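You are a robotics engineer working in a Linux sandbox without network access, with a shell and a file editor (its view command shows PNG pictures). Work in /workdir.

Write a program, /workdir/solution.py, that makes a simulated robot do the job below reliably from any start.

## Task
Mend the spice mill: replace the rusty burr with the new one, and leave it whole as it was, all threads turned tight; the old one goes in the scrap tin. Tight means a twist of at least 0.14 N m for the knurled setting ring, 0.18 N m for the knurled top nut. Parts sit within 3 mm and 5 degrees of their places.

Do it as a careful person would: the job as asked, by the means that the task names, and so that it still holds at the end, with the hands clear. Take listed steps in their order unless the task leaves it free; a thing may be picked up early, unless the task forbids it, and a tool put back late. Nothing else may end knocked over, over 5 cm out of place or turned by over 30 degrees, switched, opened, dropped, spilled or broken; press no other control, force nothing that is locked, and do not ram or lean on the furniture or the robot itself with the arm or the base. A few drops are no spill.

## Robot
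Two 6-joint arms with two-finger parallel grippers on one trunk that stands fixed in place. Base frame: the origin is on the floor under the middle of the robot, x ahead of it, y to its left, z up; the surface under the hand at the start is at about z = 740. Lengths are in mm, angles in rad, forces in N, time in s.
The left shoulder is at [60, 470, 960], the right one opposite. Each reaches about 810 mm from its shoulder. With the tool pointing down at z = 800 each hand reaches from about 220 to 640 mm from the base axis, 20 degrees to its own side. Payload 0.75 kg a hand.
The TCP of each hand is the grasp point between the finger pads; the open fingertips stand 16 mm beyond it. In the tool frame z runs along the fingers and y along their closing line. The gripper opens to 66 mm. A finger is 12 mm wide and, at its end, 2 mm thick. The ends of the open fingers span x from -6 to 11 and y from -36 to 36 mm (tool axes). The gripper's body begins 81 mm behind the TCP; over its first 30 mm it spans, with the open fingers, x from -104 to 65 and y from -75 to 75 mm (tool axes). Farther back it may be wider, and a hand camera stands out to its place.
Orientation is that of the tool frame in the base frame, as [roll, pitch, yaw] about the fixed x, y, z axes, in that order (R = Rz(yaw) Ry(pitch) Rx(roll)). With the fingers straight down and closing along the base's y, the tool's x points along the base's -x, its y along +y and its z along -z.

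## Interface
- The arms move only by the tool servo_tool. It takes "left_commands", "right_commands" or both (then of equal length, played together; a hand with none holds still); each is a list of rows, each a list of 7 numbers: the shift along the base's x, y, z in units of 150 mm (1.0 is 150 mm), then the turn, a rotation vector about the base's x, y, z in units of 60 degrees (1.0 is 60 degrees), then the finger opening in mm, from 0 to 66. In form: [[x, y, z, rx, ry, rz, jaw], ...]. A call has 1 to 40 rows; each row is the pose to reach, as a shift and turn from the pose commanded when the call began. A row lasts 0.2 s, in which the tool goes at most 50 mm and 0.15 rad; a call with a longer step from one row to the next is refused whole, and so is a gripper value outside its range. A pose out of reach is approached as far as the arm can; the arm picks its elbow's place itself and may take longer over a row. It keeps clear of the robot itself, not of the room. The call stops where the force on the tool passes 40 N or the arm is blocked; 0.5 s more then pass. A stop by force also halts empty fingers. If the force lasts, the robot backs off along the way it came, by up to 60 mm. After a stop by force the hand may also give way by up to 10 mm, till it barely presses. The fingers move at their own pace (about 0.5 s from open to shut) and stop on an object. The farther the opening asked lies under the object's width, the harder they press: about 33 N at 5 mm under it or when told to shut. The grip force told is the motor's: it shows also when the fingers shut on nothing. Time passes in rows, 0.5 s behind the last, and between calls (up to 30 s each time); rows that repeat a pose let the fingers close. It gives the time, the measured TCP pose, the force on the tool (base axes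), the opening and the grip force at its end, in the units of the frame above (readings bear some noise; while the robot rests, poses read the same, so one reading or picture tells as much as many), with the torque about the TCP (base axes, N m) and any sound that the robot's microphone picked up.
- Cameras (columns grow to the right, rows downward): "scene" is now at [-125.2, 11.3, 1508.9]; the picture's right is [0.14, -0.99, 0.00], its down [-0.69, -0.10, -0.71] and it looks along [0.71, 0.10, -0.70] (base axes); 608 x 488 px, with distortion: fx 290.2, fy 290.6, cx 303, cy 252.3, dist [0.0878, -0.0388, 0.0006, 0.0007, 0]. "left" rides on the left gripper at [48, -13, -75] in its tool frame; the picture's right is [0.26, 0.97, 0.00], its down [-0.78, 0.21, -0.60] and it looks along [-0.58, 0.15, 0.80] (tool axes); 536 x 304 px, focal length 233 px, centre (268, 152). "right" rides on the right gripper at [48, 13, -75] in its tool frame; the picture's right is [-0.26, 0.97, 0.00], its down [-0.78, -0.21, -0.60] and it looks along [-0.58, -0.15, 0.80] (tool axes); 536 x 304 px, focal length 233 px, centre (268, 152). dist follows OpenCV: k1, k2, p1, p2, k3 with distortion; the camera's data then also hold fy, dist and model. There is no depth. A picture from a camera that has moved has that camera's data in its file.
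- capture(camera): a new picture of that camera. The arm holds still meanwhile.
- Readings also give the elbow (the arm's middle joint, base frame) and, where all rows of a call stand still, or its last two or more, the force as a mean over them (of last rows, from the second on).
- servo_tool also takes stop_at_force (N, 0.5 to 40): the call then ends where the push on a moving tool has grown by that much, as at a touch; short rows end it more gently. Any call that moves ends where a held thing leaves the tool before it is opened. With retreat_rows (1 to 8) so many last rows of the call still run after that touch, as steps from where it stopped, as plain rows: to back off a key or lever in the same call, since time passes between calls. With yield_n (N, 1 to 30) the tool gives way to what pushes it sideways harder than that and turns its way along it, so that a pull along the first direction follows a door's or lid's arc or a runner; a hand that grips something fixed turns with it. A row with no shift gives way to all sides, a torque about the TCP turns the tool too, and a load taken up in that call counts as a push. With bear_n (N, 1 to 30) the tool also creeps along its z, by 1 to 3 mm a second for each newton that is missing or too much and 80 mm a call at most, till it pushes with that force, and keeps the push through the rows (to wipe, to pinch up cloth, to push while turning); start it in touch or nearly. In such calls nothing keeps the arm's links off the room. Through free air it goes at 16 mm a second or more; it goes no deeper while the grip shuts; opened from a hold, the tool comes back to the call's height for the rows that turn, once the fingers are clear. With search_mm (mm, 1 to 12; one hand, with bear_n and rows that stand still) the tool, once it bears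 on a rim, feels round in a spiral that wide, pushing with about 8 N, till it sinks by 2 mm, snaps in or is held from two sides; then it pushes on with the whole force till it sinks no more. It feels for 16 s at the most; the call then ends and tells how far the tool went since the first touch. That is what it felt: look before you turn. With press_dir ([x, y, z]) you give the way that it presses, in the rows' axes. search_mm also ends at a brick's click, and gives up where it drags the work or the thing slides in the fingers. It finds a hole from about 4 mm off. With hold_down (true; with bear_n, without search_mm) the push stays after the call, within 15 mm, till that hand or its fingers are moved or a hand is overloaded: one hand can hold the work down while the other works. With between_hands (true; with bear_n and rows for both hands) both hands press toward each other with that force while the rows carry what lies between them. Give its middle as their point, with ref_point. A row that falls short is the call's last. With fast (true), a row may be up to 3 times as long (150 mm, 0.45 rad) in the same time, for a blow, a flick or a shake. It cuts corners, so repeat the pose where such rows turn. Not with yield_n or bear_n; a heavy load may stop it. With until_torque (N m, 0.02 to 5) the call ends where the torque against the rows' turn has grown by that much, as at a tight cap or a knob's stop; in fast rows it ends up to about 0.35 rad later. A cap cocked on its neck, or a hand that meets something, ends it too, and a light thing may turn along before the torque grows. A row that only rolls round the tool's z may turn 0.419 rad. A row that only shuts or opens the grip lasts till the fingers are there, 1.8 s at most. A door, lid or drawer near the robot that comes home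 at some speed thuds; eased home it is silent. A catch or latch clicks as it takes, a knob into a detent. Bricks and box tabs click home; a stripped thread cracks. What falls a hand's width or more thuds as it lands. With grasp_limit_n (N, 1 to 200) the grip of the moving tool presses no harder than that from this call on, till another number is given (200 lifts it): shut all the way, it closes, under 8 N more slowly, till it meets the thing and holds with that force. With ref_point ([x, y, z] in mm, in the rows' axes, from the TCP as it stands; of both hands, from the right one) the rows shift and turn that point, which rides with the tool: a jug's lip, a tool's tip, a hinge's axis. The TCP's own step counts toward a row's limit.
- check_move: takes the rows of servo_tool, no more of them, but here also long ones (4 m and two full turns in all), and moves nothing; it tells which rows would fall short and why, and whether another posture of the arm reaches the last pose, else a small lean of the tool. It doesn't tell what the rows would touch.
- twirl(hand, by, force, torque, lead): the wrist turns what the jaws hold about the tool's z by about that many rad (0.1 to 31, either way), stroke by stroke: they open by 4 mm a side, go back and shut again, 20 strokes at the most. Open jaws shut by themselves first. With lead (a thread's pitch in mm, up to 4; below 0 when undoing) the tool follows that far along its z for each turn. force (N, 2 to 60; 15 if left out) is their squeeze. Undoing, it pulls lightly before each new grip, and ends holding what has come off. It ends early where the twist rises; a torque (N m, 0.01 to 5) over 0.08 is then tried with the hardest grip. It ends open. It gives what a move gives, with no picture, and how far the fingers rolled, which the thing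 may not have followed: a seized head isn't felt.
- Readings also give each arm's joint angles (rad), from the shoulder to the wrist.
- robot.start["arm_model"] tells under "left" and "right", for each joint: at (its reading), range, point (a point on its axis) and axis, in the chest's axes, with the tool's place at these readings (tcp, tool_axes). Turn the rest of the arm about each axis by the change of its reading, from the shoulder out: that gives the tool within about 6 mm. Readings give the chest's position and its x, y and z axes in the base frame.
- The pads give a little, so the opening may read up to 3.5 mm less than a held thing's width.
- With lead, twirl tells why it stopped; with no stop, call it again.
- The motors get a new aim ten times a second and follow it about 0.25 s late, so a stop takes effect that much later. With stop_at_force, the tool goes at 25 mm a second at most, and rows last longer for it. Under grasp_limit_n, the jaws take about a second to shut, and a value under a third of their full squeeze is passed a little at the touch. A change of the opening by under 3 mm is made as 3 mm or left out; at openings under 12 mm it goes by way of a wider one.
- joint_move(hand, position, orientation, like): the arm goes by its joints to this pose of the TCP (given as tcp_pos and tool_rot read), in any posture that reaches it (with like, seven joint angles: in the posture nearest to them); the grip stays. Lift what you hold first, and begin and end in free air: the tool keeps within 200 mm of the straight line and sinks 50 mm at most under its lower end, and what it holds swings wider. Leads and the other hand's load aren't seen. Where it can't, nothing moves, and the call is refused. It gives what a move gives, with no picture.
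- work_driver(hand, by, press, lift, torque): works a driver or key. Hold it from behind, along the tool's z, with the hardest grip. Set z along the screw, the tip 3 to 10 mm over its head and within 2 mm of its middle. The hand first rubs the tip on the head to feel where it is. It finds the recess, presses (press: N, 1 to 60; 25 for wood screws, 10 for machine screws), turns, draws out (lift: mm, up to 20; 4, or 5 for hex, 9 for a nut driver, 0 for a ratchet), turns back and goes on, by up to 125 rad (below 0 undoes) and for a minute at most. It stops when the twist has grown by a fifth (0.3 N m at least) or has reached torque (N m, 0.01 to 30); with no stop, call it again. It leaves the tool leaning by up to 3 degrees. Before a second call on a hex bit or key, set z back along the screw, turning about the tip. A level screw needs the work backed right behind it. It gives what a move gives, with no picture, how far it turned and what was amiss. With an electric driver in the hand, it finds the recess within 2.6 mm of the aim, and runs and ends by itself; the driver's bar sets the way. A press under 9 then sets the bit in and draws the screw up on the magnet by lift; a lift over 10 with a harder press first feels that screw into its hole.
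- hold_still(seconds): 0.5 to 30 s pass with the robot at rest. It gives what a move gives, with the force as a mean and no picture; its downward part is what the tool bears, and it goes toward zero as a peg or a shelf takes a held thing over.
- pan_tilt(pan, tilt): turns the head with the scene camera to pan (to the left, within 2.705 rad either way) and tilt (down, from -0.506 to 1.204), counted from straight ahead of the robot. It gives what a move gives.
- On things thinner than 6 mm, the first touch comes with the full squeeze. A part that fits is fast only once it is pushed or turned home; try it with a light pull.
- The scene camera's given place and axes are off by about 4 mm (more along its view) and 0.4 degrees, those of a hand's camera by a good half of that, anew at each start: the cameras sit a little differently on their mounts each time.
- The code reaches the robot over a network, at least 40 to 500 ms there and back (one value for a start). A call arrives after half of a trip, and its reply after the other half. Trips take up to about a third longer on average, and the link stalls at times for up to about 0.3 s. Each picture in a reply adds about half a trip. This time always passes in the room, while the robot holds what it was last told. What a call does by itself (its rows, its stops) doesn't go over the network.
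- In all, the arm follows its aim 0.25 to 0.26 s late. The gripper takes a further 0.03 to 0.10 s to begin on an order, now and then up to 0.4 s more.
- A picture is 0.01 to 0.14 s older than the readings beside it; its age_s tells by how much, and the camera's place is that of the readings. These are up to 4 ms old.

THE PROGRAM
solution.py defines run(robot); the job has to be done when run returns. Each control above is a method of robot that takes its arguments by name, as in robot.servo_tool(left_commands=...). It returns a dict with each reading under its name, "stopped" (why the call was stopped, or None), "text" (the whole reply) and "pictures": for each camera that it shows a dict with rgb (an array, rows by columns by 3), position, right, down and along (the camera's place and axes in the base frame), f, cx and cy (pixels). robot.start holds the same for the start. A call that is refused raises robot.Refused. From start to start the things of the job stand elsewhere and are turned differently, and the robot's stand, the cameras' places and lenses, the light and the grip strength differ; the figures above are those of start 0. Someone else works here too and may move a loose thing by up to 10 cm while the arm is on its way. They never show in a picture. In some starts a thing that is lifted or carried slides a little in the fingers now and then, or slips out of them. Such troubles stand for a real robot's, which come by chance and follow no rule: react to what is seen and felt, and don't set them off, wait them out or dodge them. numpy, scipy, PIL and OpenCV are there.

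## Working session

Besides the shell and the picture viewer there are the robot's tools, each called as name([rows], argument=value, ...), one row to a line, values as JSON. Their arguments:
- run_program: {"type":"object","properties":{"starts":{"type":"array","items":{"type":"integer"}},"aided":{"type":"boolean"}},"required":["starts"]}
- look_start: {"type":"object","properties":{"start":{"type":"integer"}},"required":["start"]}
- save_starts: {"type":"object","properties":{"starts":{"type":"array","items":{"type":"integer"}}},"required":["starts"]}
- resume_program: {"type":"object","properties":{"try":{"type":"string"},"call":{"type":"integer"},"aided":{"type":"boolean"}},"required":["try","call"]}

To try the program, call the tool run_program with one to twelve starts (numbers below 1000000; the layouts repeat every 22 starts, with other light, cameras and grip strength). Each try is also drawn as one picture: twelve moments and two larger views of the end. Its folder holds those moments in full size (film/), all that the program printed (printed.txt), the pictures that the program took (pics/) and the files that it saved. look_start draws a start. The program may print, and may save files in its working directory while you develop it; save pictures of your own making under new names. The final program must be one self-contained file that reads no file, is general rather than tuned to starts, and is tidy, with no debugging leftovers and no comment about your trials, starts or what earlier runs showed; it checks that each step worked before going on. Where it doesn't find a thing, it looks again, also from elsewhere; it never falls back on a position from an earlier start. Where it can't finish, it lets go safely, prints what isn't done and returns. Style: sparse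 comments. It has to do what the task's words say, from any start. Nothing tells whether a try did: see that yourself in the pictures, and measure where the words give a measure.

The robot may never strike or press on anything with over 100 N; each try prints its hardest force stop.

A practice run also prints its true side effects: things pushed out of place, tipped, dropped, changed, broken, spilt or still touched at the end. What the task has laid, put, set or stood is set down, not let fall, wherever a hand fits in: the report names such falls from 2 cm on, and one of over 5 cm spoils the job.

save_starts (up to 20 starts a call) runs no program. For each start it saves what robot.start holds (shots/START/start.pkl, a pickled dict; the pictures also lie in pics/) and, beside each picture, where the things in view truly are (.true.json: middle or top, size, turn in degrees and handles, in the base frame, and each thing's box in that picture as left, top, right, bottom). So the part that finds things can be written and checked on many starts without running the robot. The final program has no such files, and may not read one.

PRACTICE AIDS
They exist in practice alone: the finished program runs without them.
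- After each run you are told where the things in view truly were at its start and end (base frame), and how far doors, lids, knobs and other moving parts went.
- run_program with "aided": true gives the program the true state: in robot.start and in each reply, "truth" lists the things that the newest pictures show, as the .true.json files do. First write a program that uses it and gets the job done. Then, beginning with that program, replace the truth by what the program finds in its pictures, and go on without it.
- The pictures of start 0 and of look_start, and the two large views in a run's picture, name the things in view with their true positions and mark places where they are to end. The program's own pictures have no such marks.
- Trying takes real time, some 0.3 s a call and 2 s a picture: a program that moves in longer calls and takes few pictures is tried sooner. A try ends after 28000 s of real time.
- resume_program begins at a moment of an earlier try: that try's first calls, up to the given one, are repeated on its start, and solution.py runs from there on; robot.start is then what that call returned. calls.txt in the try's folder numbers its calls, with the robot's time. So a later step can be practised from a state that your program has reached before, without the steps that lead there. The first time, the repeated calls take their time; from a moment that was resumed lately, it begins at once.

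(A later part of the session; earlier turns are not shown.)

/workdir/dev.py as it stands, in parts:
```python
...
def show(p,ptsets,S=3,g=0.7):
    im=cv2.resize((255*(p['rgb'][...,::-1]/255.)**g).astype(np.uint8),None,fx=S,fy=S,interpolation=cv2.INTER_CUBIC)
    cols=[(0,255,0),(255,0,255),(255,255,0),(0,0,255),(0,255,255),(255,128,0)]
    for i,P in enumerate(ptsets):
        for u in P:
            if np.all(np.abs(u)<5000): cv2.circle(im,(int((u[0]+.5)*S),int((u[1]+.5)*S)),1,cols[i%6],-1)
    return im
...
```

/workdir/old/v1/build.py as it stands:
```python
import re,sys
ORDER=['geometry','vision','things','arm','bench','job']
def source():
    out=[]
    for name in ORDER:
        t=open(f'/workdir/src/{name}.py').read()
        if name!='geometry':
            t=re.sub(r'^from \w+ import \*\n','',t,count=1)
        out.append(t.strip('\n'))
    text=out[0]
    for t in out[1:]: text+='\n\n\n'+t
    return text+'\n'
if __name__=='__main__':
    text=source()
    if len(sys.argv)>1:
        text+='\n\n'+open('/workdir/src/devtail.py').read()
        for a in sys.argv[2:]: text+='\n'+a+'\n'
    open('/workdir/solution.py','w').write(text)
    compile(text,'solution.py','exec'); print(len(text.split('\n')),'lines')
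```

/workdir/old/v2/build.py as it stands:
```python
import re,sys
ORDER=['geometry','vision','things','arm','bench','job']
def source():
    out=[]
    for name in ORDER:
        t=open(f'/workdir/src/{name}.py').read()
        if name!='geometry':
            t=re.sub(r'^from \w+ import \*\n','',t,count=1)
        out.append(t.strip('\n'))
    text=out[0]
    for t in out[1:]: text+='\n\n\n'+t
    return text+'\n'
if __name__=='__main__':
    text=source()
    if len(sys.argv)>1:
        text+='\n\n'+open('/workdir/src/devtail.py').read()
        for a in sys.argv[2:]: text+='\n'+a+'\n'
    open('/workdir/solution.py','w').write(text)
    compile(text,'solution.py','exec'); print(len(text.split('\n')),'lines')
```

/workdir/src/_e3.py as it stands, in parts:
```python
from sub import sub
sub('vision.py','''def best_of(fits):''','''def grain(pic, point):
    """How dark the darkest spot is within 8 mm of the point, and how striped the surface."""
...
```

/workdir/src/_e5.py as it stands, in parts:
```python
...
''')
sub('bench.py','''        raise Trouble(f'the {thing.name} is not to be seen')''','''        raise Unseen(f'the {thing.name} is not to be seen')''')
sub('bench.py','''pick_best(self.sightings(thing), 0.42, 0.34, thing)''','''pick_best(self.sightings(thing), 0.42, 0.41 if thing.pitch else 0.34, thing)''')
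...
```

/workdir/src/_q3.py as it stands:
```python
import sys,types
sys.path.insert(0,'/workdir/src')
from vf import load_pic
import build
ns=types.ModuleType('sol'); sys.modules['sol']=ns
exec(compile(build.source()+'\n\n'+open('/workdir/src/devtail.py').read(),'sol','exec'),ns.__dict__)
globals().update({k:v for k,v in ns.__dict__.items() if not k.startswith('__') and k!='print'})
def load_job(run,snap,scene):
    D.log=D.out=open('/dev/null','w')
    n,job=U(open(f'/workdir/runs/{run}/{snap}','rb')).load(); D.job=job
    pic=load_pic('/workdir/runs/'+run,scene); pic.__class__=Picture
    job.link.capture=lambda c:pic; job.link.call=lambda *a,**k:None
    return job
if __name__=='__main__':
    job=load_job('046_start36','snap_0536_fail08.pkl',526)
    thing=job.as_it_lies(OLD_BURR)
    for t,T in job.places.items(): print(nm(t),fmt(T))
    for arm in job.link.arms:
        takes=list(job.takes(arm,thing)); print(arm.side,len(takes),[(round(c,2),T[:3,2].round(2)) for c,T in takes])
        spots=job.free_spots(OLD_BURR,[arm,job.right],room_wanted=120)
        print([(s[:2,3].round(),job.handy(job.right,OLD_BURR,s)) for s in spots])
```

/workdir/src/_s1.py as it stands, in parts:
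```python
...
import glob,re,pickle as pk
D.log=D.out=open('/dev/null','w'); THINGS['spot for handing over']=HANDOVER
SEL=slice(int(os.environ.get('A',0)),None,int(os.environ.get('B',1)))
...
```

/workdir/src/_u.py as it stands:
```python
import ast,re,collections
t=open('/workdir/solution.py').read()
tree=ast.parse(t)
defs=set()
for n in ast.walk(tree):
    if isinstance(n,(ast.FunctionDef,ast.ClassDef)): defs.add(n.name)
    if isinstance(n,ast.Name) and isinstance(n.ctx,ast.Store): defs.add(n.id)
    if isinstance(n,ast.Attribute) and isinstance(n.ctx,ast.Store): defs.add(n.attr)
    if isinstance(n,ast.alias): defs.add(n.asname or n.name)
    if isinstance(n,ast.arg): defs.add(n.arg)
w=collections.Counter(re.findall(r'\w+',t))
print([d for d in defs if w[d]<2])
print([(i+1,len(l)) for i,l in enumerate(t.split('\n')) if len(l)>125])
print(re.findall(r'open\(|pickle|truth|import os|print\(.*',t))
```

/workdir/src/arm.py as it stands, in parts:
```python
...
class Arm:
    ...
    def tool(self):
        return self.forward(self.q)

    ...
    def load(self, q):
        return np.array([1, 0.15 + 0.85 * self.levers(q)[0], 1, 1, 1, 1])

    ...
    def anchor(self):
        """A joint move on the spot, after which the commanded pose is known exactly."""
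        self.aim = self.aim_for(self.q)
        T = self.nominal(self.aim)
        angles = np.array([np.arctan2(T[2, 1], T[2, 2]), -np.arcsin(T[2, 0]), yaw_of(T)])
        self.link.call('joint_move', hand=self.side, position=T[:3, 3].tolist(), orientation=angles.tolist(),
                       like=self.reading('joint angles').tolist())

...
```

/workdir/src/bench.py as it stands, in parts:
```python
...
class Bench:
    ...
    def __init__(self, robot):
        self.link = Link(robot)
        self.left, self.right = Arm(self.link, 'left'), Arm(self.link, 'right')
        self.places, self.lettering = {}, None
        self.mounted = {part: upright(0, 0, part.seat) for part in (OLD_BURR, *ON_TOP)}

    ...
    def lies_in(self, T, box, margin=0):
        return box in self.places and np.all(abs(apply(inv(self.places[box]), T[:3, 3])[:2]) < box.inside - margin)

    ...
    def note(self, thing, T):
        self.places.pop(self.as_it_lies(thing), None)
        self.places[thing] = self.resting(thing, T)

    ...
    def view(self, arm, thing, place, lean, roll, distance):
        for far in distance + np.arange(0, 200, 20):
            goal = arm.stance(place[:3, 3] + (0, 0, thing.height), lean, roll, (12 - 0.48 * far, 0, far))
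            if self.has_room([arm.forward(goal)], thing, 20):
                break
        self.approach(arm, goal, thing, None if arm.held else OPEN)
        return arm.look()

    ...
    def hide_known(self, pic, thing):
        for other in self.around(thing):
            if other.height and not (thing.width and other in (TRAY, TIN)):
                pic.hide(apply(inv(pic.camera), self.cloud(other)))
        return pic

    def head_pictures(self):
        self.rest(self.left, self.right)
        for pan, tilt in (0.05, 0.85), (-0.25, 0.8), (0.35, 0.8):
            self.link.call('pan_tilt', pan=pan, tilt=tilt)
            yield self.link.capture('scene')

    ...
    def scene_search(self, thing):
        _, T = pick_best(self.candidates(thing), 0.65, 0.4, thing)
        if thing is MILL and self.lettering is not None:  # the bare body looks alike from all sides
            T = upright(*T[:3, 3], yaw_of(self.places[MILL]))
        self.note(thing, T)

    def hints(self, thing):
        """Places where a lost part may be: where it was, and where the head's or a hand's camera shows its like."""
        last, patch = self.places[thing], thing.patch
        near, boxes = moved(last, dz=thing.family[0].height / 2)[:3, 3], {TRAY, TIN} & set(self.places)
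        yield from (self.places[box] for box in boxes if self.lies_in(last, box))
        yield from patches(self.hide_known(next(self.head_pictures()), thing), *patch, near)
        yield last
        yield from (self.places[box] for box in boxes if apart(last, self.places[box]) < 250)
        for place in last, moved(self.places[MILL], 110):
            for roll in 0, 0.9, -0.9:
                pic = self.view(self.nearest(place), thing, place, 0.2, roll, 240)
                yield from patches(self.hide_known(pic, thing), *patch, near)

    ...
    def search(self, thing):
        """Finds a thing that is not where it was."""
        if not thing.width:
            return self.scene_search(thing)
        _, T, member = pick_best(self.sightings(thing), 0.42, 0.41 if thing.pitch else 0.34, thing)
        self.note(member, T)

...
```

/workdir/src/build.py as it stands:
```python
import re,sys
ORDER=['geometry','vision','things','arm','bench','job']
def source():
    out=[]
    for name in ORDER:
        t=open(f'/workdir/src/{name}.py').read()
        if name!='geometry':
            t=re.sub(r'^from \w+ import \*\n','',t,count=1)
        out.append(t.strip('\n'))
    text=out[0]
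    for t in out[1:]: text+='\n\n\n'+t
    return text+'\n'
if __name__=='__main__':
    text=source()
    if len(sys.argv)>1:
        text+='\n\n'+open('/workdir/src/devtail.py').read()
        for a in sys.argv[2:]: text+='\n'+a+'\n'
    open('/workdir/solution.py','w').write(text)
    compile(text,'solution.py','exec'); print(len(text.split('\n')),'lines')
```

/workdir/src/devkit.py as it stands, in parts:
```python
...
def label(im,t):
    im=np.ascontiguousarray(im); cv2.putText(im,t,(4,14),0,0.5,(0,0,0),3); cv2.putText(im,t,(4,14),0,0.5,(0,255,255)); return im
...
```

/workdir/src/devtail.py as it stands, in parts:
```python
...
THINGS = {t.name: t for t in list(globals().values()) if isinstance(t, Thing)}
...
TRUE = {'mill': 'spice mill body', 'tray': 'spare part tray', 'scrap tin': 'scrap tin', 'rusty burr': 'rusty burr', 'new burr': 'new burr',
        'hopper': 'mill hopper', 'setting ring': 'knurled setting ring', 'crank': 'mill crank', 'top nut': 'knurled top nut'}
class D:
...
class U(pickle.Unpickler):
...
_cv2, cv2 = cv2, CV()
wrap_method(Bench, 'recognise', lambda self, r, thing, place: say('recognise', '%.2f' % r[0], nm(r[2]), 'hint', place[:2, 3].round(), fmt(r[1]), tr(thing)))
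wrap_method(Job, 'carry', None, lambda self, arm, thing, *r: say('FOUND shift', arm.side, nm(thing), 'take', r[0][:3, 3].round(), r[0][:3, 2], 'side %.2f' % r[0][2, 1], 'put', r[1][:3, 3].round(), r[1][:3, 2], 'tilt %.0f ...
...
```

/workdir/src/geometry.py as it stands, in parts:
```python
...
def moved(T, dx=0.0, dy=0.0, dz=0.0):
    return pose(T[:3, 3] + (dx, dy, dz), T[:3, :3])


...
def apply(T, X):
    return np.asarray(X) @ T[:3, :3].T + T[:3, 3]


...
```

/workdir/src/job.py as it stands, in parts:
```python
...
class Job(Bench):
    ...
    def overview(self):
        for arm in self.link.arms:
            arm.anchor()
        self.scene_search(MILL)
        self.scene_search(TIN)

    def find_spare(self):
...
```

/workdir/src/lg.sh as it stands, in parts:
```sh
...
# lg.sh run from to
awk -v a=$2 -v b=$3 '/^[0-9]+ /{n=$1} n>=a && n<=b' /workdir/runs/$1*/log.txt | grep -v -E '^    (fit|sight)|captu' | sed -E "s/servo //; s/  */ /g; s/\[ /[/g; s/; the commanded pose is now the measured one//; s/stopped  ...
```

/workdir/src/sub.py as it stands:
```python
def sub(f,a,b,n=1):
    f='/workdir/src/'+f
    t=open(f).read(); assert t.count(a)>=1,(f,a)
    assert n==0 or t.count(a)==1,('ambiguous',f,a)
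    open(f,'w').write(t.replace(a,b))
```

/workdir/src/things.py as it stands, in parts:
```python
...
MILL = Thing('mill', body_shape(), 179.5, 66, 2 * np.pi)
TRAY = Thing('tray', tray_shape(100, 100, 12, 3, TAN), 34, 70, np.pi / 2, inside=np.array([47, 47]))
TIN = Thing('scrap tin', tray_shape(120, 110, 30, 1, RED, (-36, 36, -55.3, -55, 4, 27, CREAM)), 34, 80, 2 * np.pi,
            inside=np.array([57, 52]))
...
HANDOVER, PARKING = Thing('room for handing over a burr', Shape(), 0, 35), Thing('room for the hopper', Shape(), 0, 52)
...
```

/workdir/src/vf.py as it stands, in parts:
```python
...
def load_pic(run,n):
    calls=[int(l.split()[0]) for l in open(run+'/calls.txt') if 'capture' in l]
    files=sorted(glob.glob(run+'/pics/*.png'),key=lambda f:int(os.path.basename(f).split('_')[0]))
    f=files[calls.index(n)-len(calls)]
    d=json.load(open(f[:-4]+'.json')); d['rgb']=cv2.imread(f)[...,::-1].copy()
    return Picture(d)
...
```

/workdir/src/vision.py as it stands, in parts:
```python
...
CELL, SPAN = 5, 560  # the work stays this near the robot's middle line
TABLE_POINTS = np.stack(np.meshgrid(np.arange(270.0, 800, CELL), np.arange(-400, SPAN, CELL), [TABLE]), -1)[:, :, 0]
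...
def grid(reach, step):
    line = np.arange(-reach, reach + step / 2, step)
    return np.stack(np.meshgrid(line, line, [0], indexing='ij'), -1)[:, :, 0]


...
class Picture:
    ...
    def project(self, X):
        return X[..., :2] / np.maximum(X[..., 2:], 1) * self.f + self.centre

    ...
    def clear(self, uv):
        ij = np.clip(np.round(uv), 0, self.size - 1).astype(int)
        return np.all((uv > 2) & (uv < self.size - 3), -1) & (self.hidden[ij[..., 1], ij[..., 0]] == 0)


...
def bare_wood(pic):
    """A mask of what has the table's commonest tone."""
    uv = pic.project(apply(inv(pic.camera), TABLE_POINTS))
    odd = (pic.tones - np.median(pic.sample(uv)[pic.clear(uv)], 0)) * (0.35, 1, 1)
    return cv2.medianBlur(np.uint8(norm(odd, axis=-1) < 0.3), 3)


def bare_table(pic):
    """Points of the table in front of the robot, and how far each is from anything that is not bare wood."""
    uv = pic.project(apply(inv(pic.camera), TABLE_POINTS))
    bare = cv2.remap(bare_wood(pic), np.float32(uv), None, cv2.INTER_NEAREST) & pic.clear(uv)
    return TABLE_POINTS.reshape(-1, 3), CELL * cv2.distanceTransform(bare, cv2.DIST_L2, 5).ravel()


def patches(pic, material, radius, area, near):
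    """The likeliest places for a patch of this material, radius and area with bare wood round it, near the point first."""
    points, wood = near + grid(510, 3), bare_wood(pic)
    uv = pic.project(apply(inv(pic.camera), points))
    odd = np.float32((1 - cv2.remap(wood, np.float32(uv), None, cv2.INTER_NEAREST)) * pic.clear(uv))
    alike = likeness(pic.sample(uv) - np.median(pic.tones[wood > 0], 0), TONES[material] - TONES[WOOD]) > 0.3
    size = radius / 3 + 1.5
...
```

```bash
cd /workdir; f(){ awk -F'#' -v a=$2 -v b=$3 '{split($2,x," "); if (x[1]>=a && x[1]<=b) print}' runs/055_start$1/out.txt | grep -v "== step\|inspected" | sed 's/ 740.0\]/]/; s/ tilt 0.0//; s/TRUE#[0-9]*/T/; s/recognise/rec/; s/ [0-9]*s / /' | cut -c1-130; echo; }; f 76 560 620; f 82 636 700; f 78 900 985; f 86 1009 1170
```

```text
#561 located hopper [336.4 274.5] yaw -90.1 T [343.0, 274.0] foot 740.0 yaw -89.0 tilt 0 
#566 > heard: thud
#566 > stopped in row 8 (left hand): the held thing left the tool; the commanded pose is now the measured one
#567 PRINT Trying to fit the hopper: the hopper left the fingers.
#580 rec 0.02 hopper* hint [ 454. -155.] [418.0 -191.2 744.0] yaw 15.4 T [226.0, 182.0] foot 740.0 yaw -16.0 tilt 180
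#588 rec 0.03 hopper* hint [337. 274.] [373.0 239.6] yaw -24.4 T [226.0, 182.0] foot 740.0 yaw -16.0 tilt 180
#602 rec 0.11 hopper* hint [ 460. -116.] [458.2 -150.4] yaw -70.8 T [226.0, 182.0] foot 740.0 yaw -16.0 tilt 180
#610 rec 0.04 hopper* hint [250. -17.] [248.2 18.8] yaw -43.8 T [226.0, 182.0] foot 740.0 yaw -16.0 tilt 180
#620 NOT sighted hopper like 0.00

#636 FOUND lab drop hopper off 32 height 199
#639 PRINT Trying to fit the hopper: the hopper left the fingers.
#648 measure hopper like -0.01 height 78.9 T [529.0, 260.0] foot 710.0 yaw -117.0 tilt 71
#648 measure hopper like -0.03 height 107.9 T [529.0, 260.0] foot 710.0 yaw -117.0 tilt 71
#648 measure hopper like -0.00 height 116.2 T [529.0, 260.0] foot 710.0 yaw -117.0 tilt 71
#657 rec 0.05 hopper* hint [ 385. -139.] [417.2 -105.1 744.0] yaw 81.0 T [529.0, 260.0] foot 710.0 yaw -117.0 tilt 71
#665 rec 0.02 hopper* hint [406.  38.] [393.2 8.9] yaw 16.2 T [529.0, 260.0] foot 710.0 yaw -117.0 tilt 71
#673 rec 0.13 hopper* hint [ 411. -154.] [376.4 -139.6 744.0] yaw 36.6 T [529.0, 260.0] foot 710.0 yaw -117.0 tilt 71
#683 rec 0.18 hopper* hint [694. 287.] [693.8 266.9] yaw 3.9 T [529.0, 260.0] foot 710.0 yaw -117.0 tilt 71
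#691 rec 0.02 hopper* hint [ 406. -115.] [369.8 -81.1 744.0] yaw 115.7 T [529.0, 260.0] foot 710.0 yaw -117.0 tilt 71

#903 grip new burr shift [ 1.52 -0.11  1.01] turn [-0.15 -0.08  0.  ] now [411.0 52.7 938.6] yaw -109.9 tilt 0.3 T [416.0, 44.0] f
#903 held sight mill like 1.00 [411.8 49.9] yaw -75.5
#917 slid down new burr height error 0.9 F [-3.1  3.7  8.2]
#924 located mill [412.2 50.0] yaw -75.5 T [416.0, 43.0] foot 740.0 yaw -75.0 tilt 0 rel 
#932 located hopper [328.6 208.5] yaw -31.4 T [333.0, 203.0] foot 740.0 yaw -31.0 tilt 0 
#940 grip hopper shift [0.53 0.1  0.28] turn [ 0.37  0.58 -0.84] now [410.6 52.9 895.5] yaw -74.4 tilt 1.4 T [415.0, 47.0] foot 89
#940 held sight mill like 0.92 [412.1 49.3] yaw -75.2
#945 blocked at 116.6
#947 feel True height 80.7
#950 slid down hopper height error -2.4 F [-0.8  0.2 10.2]
#957 located mill [412.4 48.8] yaw -74.5 T [416.0, 43.0] foot 740.0 yaw -75.0 tilt 0 rel opper 1
#960 measure hopper like 0.75 height 82.3 T [417.0, 42.0] foot 822.0 yaw -74.0 tilt 0
#967 located mill [412.4 48.6] yaw -75.2 T [416.0, 43.0] foot 740.0 yaw -75.0 tilt 0 rel opper 1
#980 rec 0.55 setting ring hint [266.   2.] [263.9 12.7] yaw 0.0 T [269.0, 4.0] foot 740.0 yaw 97.0 tilt 180
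#980 FOUND search setting ring [263.9 12.7] yaw 0.0 T [269.0, 4.0] foot 740.0 yaw 97.0 tilt 180
#980 PRINT Trying to fit the setting ring: the hand cannot get at the setting ring.

#1009 FOUND lab drop top nut off 2 height 195
#1012 PRINT Trying to fit the top nut: the top nut left the fingers.
#1022 measure top nut like 0.03 height 171.2 T [441.0, 86.0] foot 826.0 yaw -28.0 tilt 61
#1028 FOUND felt top nut False T [441.0, 86.0] foot 826.0 yaw -28.0 tilt 61
#1038 rec 0.00 top nut hint [463.  81.] [426.7 45.2] yaw -11.4 T [441.0, 86.0] foot 826.0 yaw -28.0 tilt 61
#1046 rec 0.03 top nut* hint [ 444. -131.] [480.2 -95.0 744.0] yaw 123.4 T [441.0, 86.0] foot 826.0 yaw -28.0 tilt 61
#1057 rec 0.18 top nut* hint [478. -93.] [486.7 -101.8 744.0] yaw -20.6 T [441.0, 86.0] foot 826.0 yaw -28.0 tilt 61
#1066 rec 0.22 top nut* hint [712. 120.] [735.1 113.0] yaw -36.1 T [441.0, 86.0] foot 826.0 yaw -28.0 tilt 61
#1072 > right hand out of reach, approached as far as the arm can: row 4 (row 4: the arm would meet the robot's body; short by 0.0
#1075 rec 0.11 top nut hint [ 247. -144.] [210.7 -147.4] yaw 0.0 T [441.0, 86.0] foot 826.0 yaw -28.0 tilt 61
#1086 rec 0.21 top nut hint [409. -90.] [406.9 -93.4 744.0] yaw 0.0 T [441.0, 86.0] foot 826.0 yaw -28.0 tilt 61
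#1097 rec 0.13 top nut* hint [ 364. -219.] [397.9 -182.8] yaw 92.6 T [441.0, 86.0] foot 826.0 yaw -28.0 tilt 61
#1103 rec 0.13 top nut hint [ 415. -135.] [405.7 -170.8 744.0] yaw 0.0 T [441.0, 86.0] foot 826.0 yaw -28.0 tilt 61
#1109 rec 0.11 top nut** hint [ 406. -228.] [436.3 -193.6] yaw 0.0 T [441.0, 86.0] foot 826.0 yaw -28.0 tilt 61
#1121 rec 0.15 top nut* hint [394. -36.] [409.9 -71.8] yaw -36.1 T [441.0, 86.0] foot 826.0 yaw -28.0 tilt 61
#1129 rec 0.44 top nut* hint [751. 336.] [765.1 363.2] yaw 123.4 T [441.0, 86.0] foot 826.0 yaw -28.0 tilt 61
#1129 FOUND search top nut* [765.1 363.2] yaw 123.4 T [441.0, 86.0] foot 826.0 yaw -28.0 tilt 61
#1134 FOUND shift left top nut* take [761. 363. 764.] [ 0.68  0.04 -0.73] side 0.00 put [376. 273. 764.] [ 0.48  0.48 -0.73] tilt 
#1156 rec 0.48 top nut* hint [761. 364.] [775.9 365.5] yaw 115.6 T [441.0, 86.0] foot 826.0 yaw -28.0 tilt 61
#1156 FOUND search top nut* [775.9 365.5] yaw 115.6 T [441.0, 86.0] foot 826.0 yaw -28.0 tilt 61
#1166 rec 0.45 top nut* hint [776. 366.] [775.9 365.5] yaw 115.6 T [441.0, 86.0] foot 826.0 yaw -28.0 tilt 61
#1166 FOUND search top nut* [775.9 365.5] yaw 115.6 T [441.0, 86.0] foot 826.0 yaw -28.0 tilt 61
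#1166 PRINT Trying to fit the top nut: the hand cannot get at the top nut.
```

```bash
cd /workdir/src; cat > _s3.py <<'E'
from vf import *
import re
def scenes(run): return [int(l.split()[0]) for l in open(run+'/log.txt') if "'camera': 'scene'" in l]
ims=[]
for s,n in (76,568),(82,640),(78,965),(83,827),(84,347),(85,1270):
    run=f'/workdir/runs/055_start{s}'; c=min(c for c in scenes(run) if c>=n); p=load_pic(run,c)
    ims.append(label(np.ascontiguousarray(show(p.rgb,S=2)[300:760,330:900]),f'{s} #{c}'))
grid(ims,3)
E
python _s3.py
```

```text
(no output)
```

View /workdir/tmp/m.png

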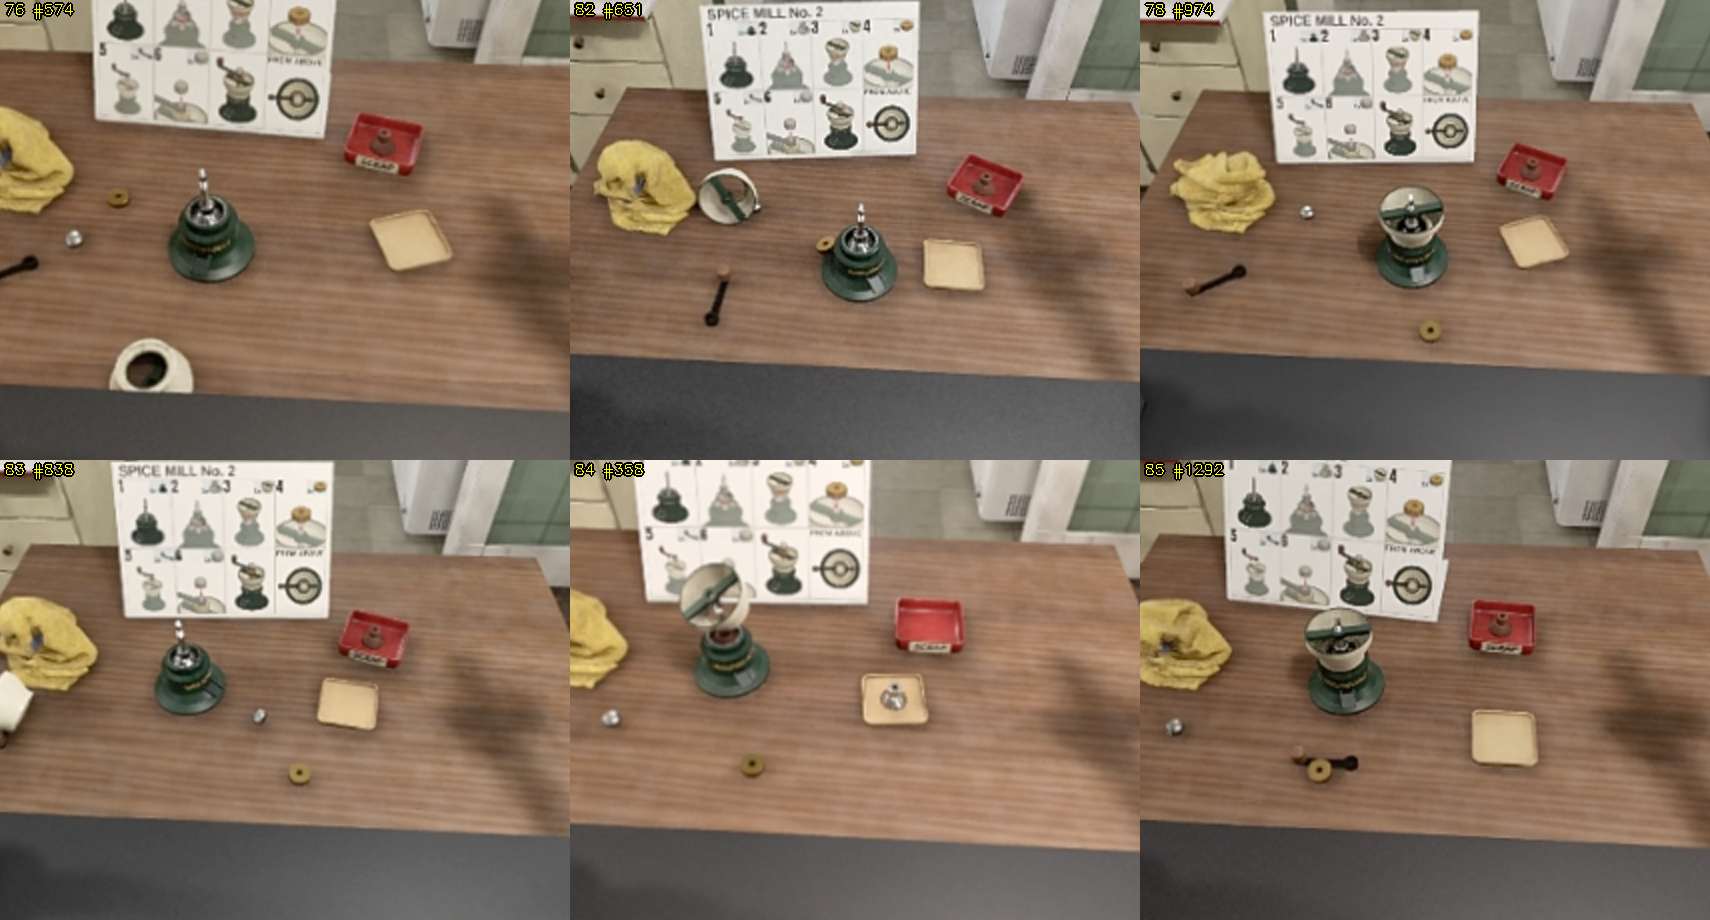

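```bash
cd /workdir/src; cat > _e.py <<'E'
from sub import sub
sub('vision.py', '''def bare_table(pic):
    """Points of the table in front of the robot, and how far each is from anything that is not bare wood."""
    uv = pic.project(apply(inv(pic.camera), TABLE_POINTS))
    bare = cv2.remap(bare_wood(pic), np.float32(uv), None, cv2.INTER_NEAREST) & pic.clear(uv)
    return TABLE_POINTS.reshape(-1, 3), CELL * cv2.distanceTransform(bare, cv2.DIST_L2, 5).ravel()


def patches(pic, material, radius, area, near):
    """The likeliest places for a patch of this material, radius and area with bare wood round it, near the point first."""
    points, wood = near + grid(510, 3), bare_wood(pic)
    uv = pic.project(apply(inv(pic.camera), points))
    odd = np.float32((1 - cv2.remap(wood, np.float32(uv), None, cv2.INTER_NEAREST)) * pic.clear(uv))
''', '''def read_mask(pic, mask, points):
    return cv2.remap(mask, np.float32(pic.project(apply(inv(pic.camera), points))), None, cv2.INTER_NEAREST)


def bare_table(pic):
    """Points of the table in front of the robot, and how far each is from anything that is not bare wood."""
    bare = read_mask(pic, bare_wood(pic), TABLE_POINTS)
    return TABLE_POINTS.reshape(-1, 3), CELL * cv2.distanceTransform(bare, cv2.DIST_L2, 5).ravel()


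def newcomers(pic, first, points):
    """Tells for each point whether something may lie there that did not in the first picture from the same view."""
    change = pic.tones - first.tones
    changed = np.uint8(norm(change - np.median(change, (0, 1)), axis=-1) > 0.25)
    return read_mask(pic, cv2.medianBlur(changed, 3) | bare_wood(first) | pic.hidden, points)


def patches(pic, material, radius, area, points, wanted):
    """The likeliest of the wanted points for a patch of this material, radius and area with bare wood round it."""
    near, wood = points.mean((0, 1)), bare_wood(pic)
    uv = pic.project(apply(inv(pic.camera), points))
    odd = np.float32((1 - read_mask(pic, wood, points)) * pic.clear(uv) * wanted)
''')
sub('bench.py', '''        last, patch = self.places[thing], thing.patch
        near, boxes = moved(last, dz=thing.family[0].height / 2)[:3, 3], {TRAY, TIN} & set(self.places)
        yield from (self.places[box] for box in boxes if self.lies_in(last, box))
        yield from patches(self.hide_known(next(self.head_pictures()), thing), *patch, near)
''', '''        last, boxes = self.places[thing], [box for box in (TRAY, TIN) if box in self.places]
        yield from (self.places[box] for box in boxes if self.lies_in(last, box))
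        pic = self.hide_known(next(self.head_pictures()), thing)
        points = last[:3, 3] + (0, 0, thing.family[0].height / 2) + grid(510, 3)
        patch = *thing.patch, points, newcomers(pic, self.first, points)
        yield from patches(pic, *patch)
''')
sub('bench.py', "yield from patches(self.hide_known(pic, thing), *patch, near)", "yield from patches(self.hide_known(pic, thing), *patch)")
sub('bench.py', "        self.places, self.lettering = {}, None\n", "        self.places, self.first, self.lettering = {}, None, None\n")
sub('job.py', '''            arm.anchor()
        self.scene_search(MILL)
''', '''            arm.anchor()
        self.first = next(self.head_pictures())
        self.scene_search(MILL)
''')
E
cp vision.py ../tmp/vision_old.py; python _e.py
python - <<'E'
from sub import sub
# keep the clear() test of bare_table
sub('vision.py', "    bare = read_mask(pic, bare_wood(pic), TABLE_POINTS)\n", "    bare = read_mask(pic, bare_wood(pic) & (pic.hidden == 0), TABLE_POINTS)\n")
E
cat > _s4.py <<'E'
from _q3 import *
import glob,re,importlib.util
P=lambda *a: sys.stdout.write(' '.join(map(str,a))+'\n')
D.log=D.out=open('/dev/null','w'); THINGS['spot for handing over']=HANDOVER
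old={}; exec(open('/workdir/tmp/vision_old.py').read(),old)
def cases(pat):
  for run in sorted(glob.glob('/workdir/runs/'+pat)):
    scenes=[int(l.split()[0]) for l in open(run+'/log.txt') if "'camera': 'scene'" in l]
    L=open(run+'/out.txt').read().split('\n')
    for i,l in enumerate(L):
        m=re.match(r'#(\d+) .*PRINT Trying.*: the (.*) left the fingers',l)
        if not m: continue
        n=int(m[1]); nxt=next((x for x in L[i+1:] if 'recognise' in x or '== step' in x),'')
        t=re.search(r'#(\d+) .*recognise .*TRUE#\d+ \[([-\d.]+), ([-\d.]+)\] foot ([\d.]+)',nxt)
        if not t or m[2] not in nxt: continue
        t=([re.search(r'#(\d+) .*TRUE#\d+ \[([-\d.]+), ([-\d.]+)\] foot ([\d.]+)',x) for x in L[i+1:] if 'recognise' in x][0])
        sc=[c for c in scenes if n<c<int(t[1])]
        if sc: yield run,n,THINGS[m[2]],scenes[0],sc[0],np.array([float(t[2]),float(t[3])]),float(t[4])
if __name__=='__main__':
  for run,n,part,s0,s1,true,foot in cases(sys.argv[1]):
    _,job=U(open(glob.glob(f'{run}/snap_{n:04d}_fail*')[0],'rb')).load(); D.job=job
    for arm in job.link.arms:
        if arm.held: job.mounted.pop(arm.held,None); job.note(part,arm.tool@arm.grip); arm.held=None
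    first,pic=load_pic(run,s0),load_pic(run,s1); first.__class__=pic.__class__=Picture
    job.hide_known(pic,part); last=job.places[part]; near=last[:3,3]+(0,0,part.height/2); points=near+grid(510,3)
    a=[int(norm(T[:2,3]-true)) for T in old['patches'](pic,*part.patch,near)]
    b=[int(norm(T[:2,3]-true)) for T in patches(pic,*part.patch,points,newcomers(pic,first,points))]
    P(run[-11:],n,part.name[:9],true,int(foot),'old',a,'new',b)
E
python _s4.py '05[15]_*'
```

```text
055_start76 459 new burr [ 242. -113.] 740 old [9, 246, 176] new [9, 231]
055_start76 567 hopper [226. 182.] 740 old [407] new [9]
055_start77 240 crank [517. 268.] 735 old [16] new [13]
055_start77 428 rusty bur [328. 203.] 740 old [18] new [18]
055_start77 574 new burr [377. -51.] 721 old [15, 68, 100] new [10, 402, 361]
055_start77 686 hopper [335. 275.] 740 old [301, 22] new [23, 300]
055_start77 1044 crank [420. 366.] 740 old [24, 95] new [22, 53, 90]
055_start77 1075 crank [598. 342.] 740 old [45] new [20, 292]
055_start78 249 setting r [433.  60.] 824 old [] new []
055_start78 506 new burr [315. -81.] 740 old [7, 111, 613] new [7, 166, 196]
055_start78 766 setting r [397.  34.] 819 old [] new [541, 318, 512]
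055_start79 196 crank [350. 362.] 740 old [19, 64, 83] new [19, 64, 83]
055_start79 461 new burr [467. 276.] 740 old [7, 330, 405] new [7, 209, 377]
055_start79 752 crank [242. 253.] 718 old [36] new [3]
055_start79 967 top nut [469. 183.] 827 old [] new [225, 286]
055_start80 682 crank [589. 208.] 740 old [13] new [6]
055_start81 192 top nut [496. 146.] 826 old [299, 350, 272] new []
055_start81 329 crank [623. 298.] 739 old [29, 717] new [20]
055_start81 700 setting r [495. 308.] 740 old [2] new [2]
055_start82 204 crank [327. 243.] 740 old [17, 174] new [19, 172]
055_start82 281 setting r [417.  26.] 819 old [] new []
055_start82 524 new burr [ 301. -189.] 740 old [10, 149, 576] new [10, 105, 82]
055_start82 639 hopper [529. 260.] 710 old [424] new [8]
055_start83 153 top nut [468. 174.] 823 old [241, 301] new []
055_start83 627 rusty bur [342. 114.] 740 old [7] new [7]
055_start83 723 new burr [371. 147.] 740 old [4, 198, 237] new [4, 285, 217]
055_start83 762 new burr [370. 150.] 740 old [2, 585, 609] new [2, 284, 214]
055_start83 826 hopper [389. 485.] 727 old [573, 30] new [36, 574]
055_start84 346 hopper [517. 240.] 838 old [278] new [221]
055_start85 417 new burr [440. 332.] 721 old [380] new [271, 444]
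055_start85 545 new burr [415. 333.] 721 old [] new [291, 441]
055_start85 816 setting r [469. 164.] 824 old [] new [370, 397]
055_start86 169 top nut [684. 203.] 740 old [369, 406, 456] new []
055_start86 748 crank [589. 109.] 740 old [] new []
055_start86 1012 top nut [441.  86.] 826 old [] new [265, 532, 423]
055_start87 168 top nut [477. 119.] 888 old [235, 269, 320] new []
055_start87 324 crank [408. 334.] 740 old [18, 63, 84] new [18, 62, 84]
055_start87 768 setting r [498. 145.] 738 old [] new []
055_start87 904 crank [561. 293.] 740 old [18] new [16]
055_start87 996 top nut [478. 215.] 740 old [5] new [5, 343, 280]
055_start87 1058 top nut [387. 272.] 740 old [1] new [1, 438, 376]
```

```bash
cd /workdir && python src/build.py && python src/_u.py; wc solution.py; ls runs | tail -5
```

```text
1850 lines
['run']
[]
["print(f'Left as it is: {fault}.')", "print(f'Trying to {name}: {trouble}.')", "print('Not done: ' + '; '.join(steps[step] for step in left) + '.' if left else 'The mill is mended.')"]
 1849 10788 88065 solution.py
055_start83
055_start84
055_start85
055_start86
055_start87
```

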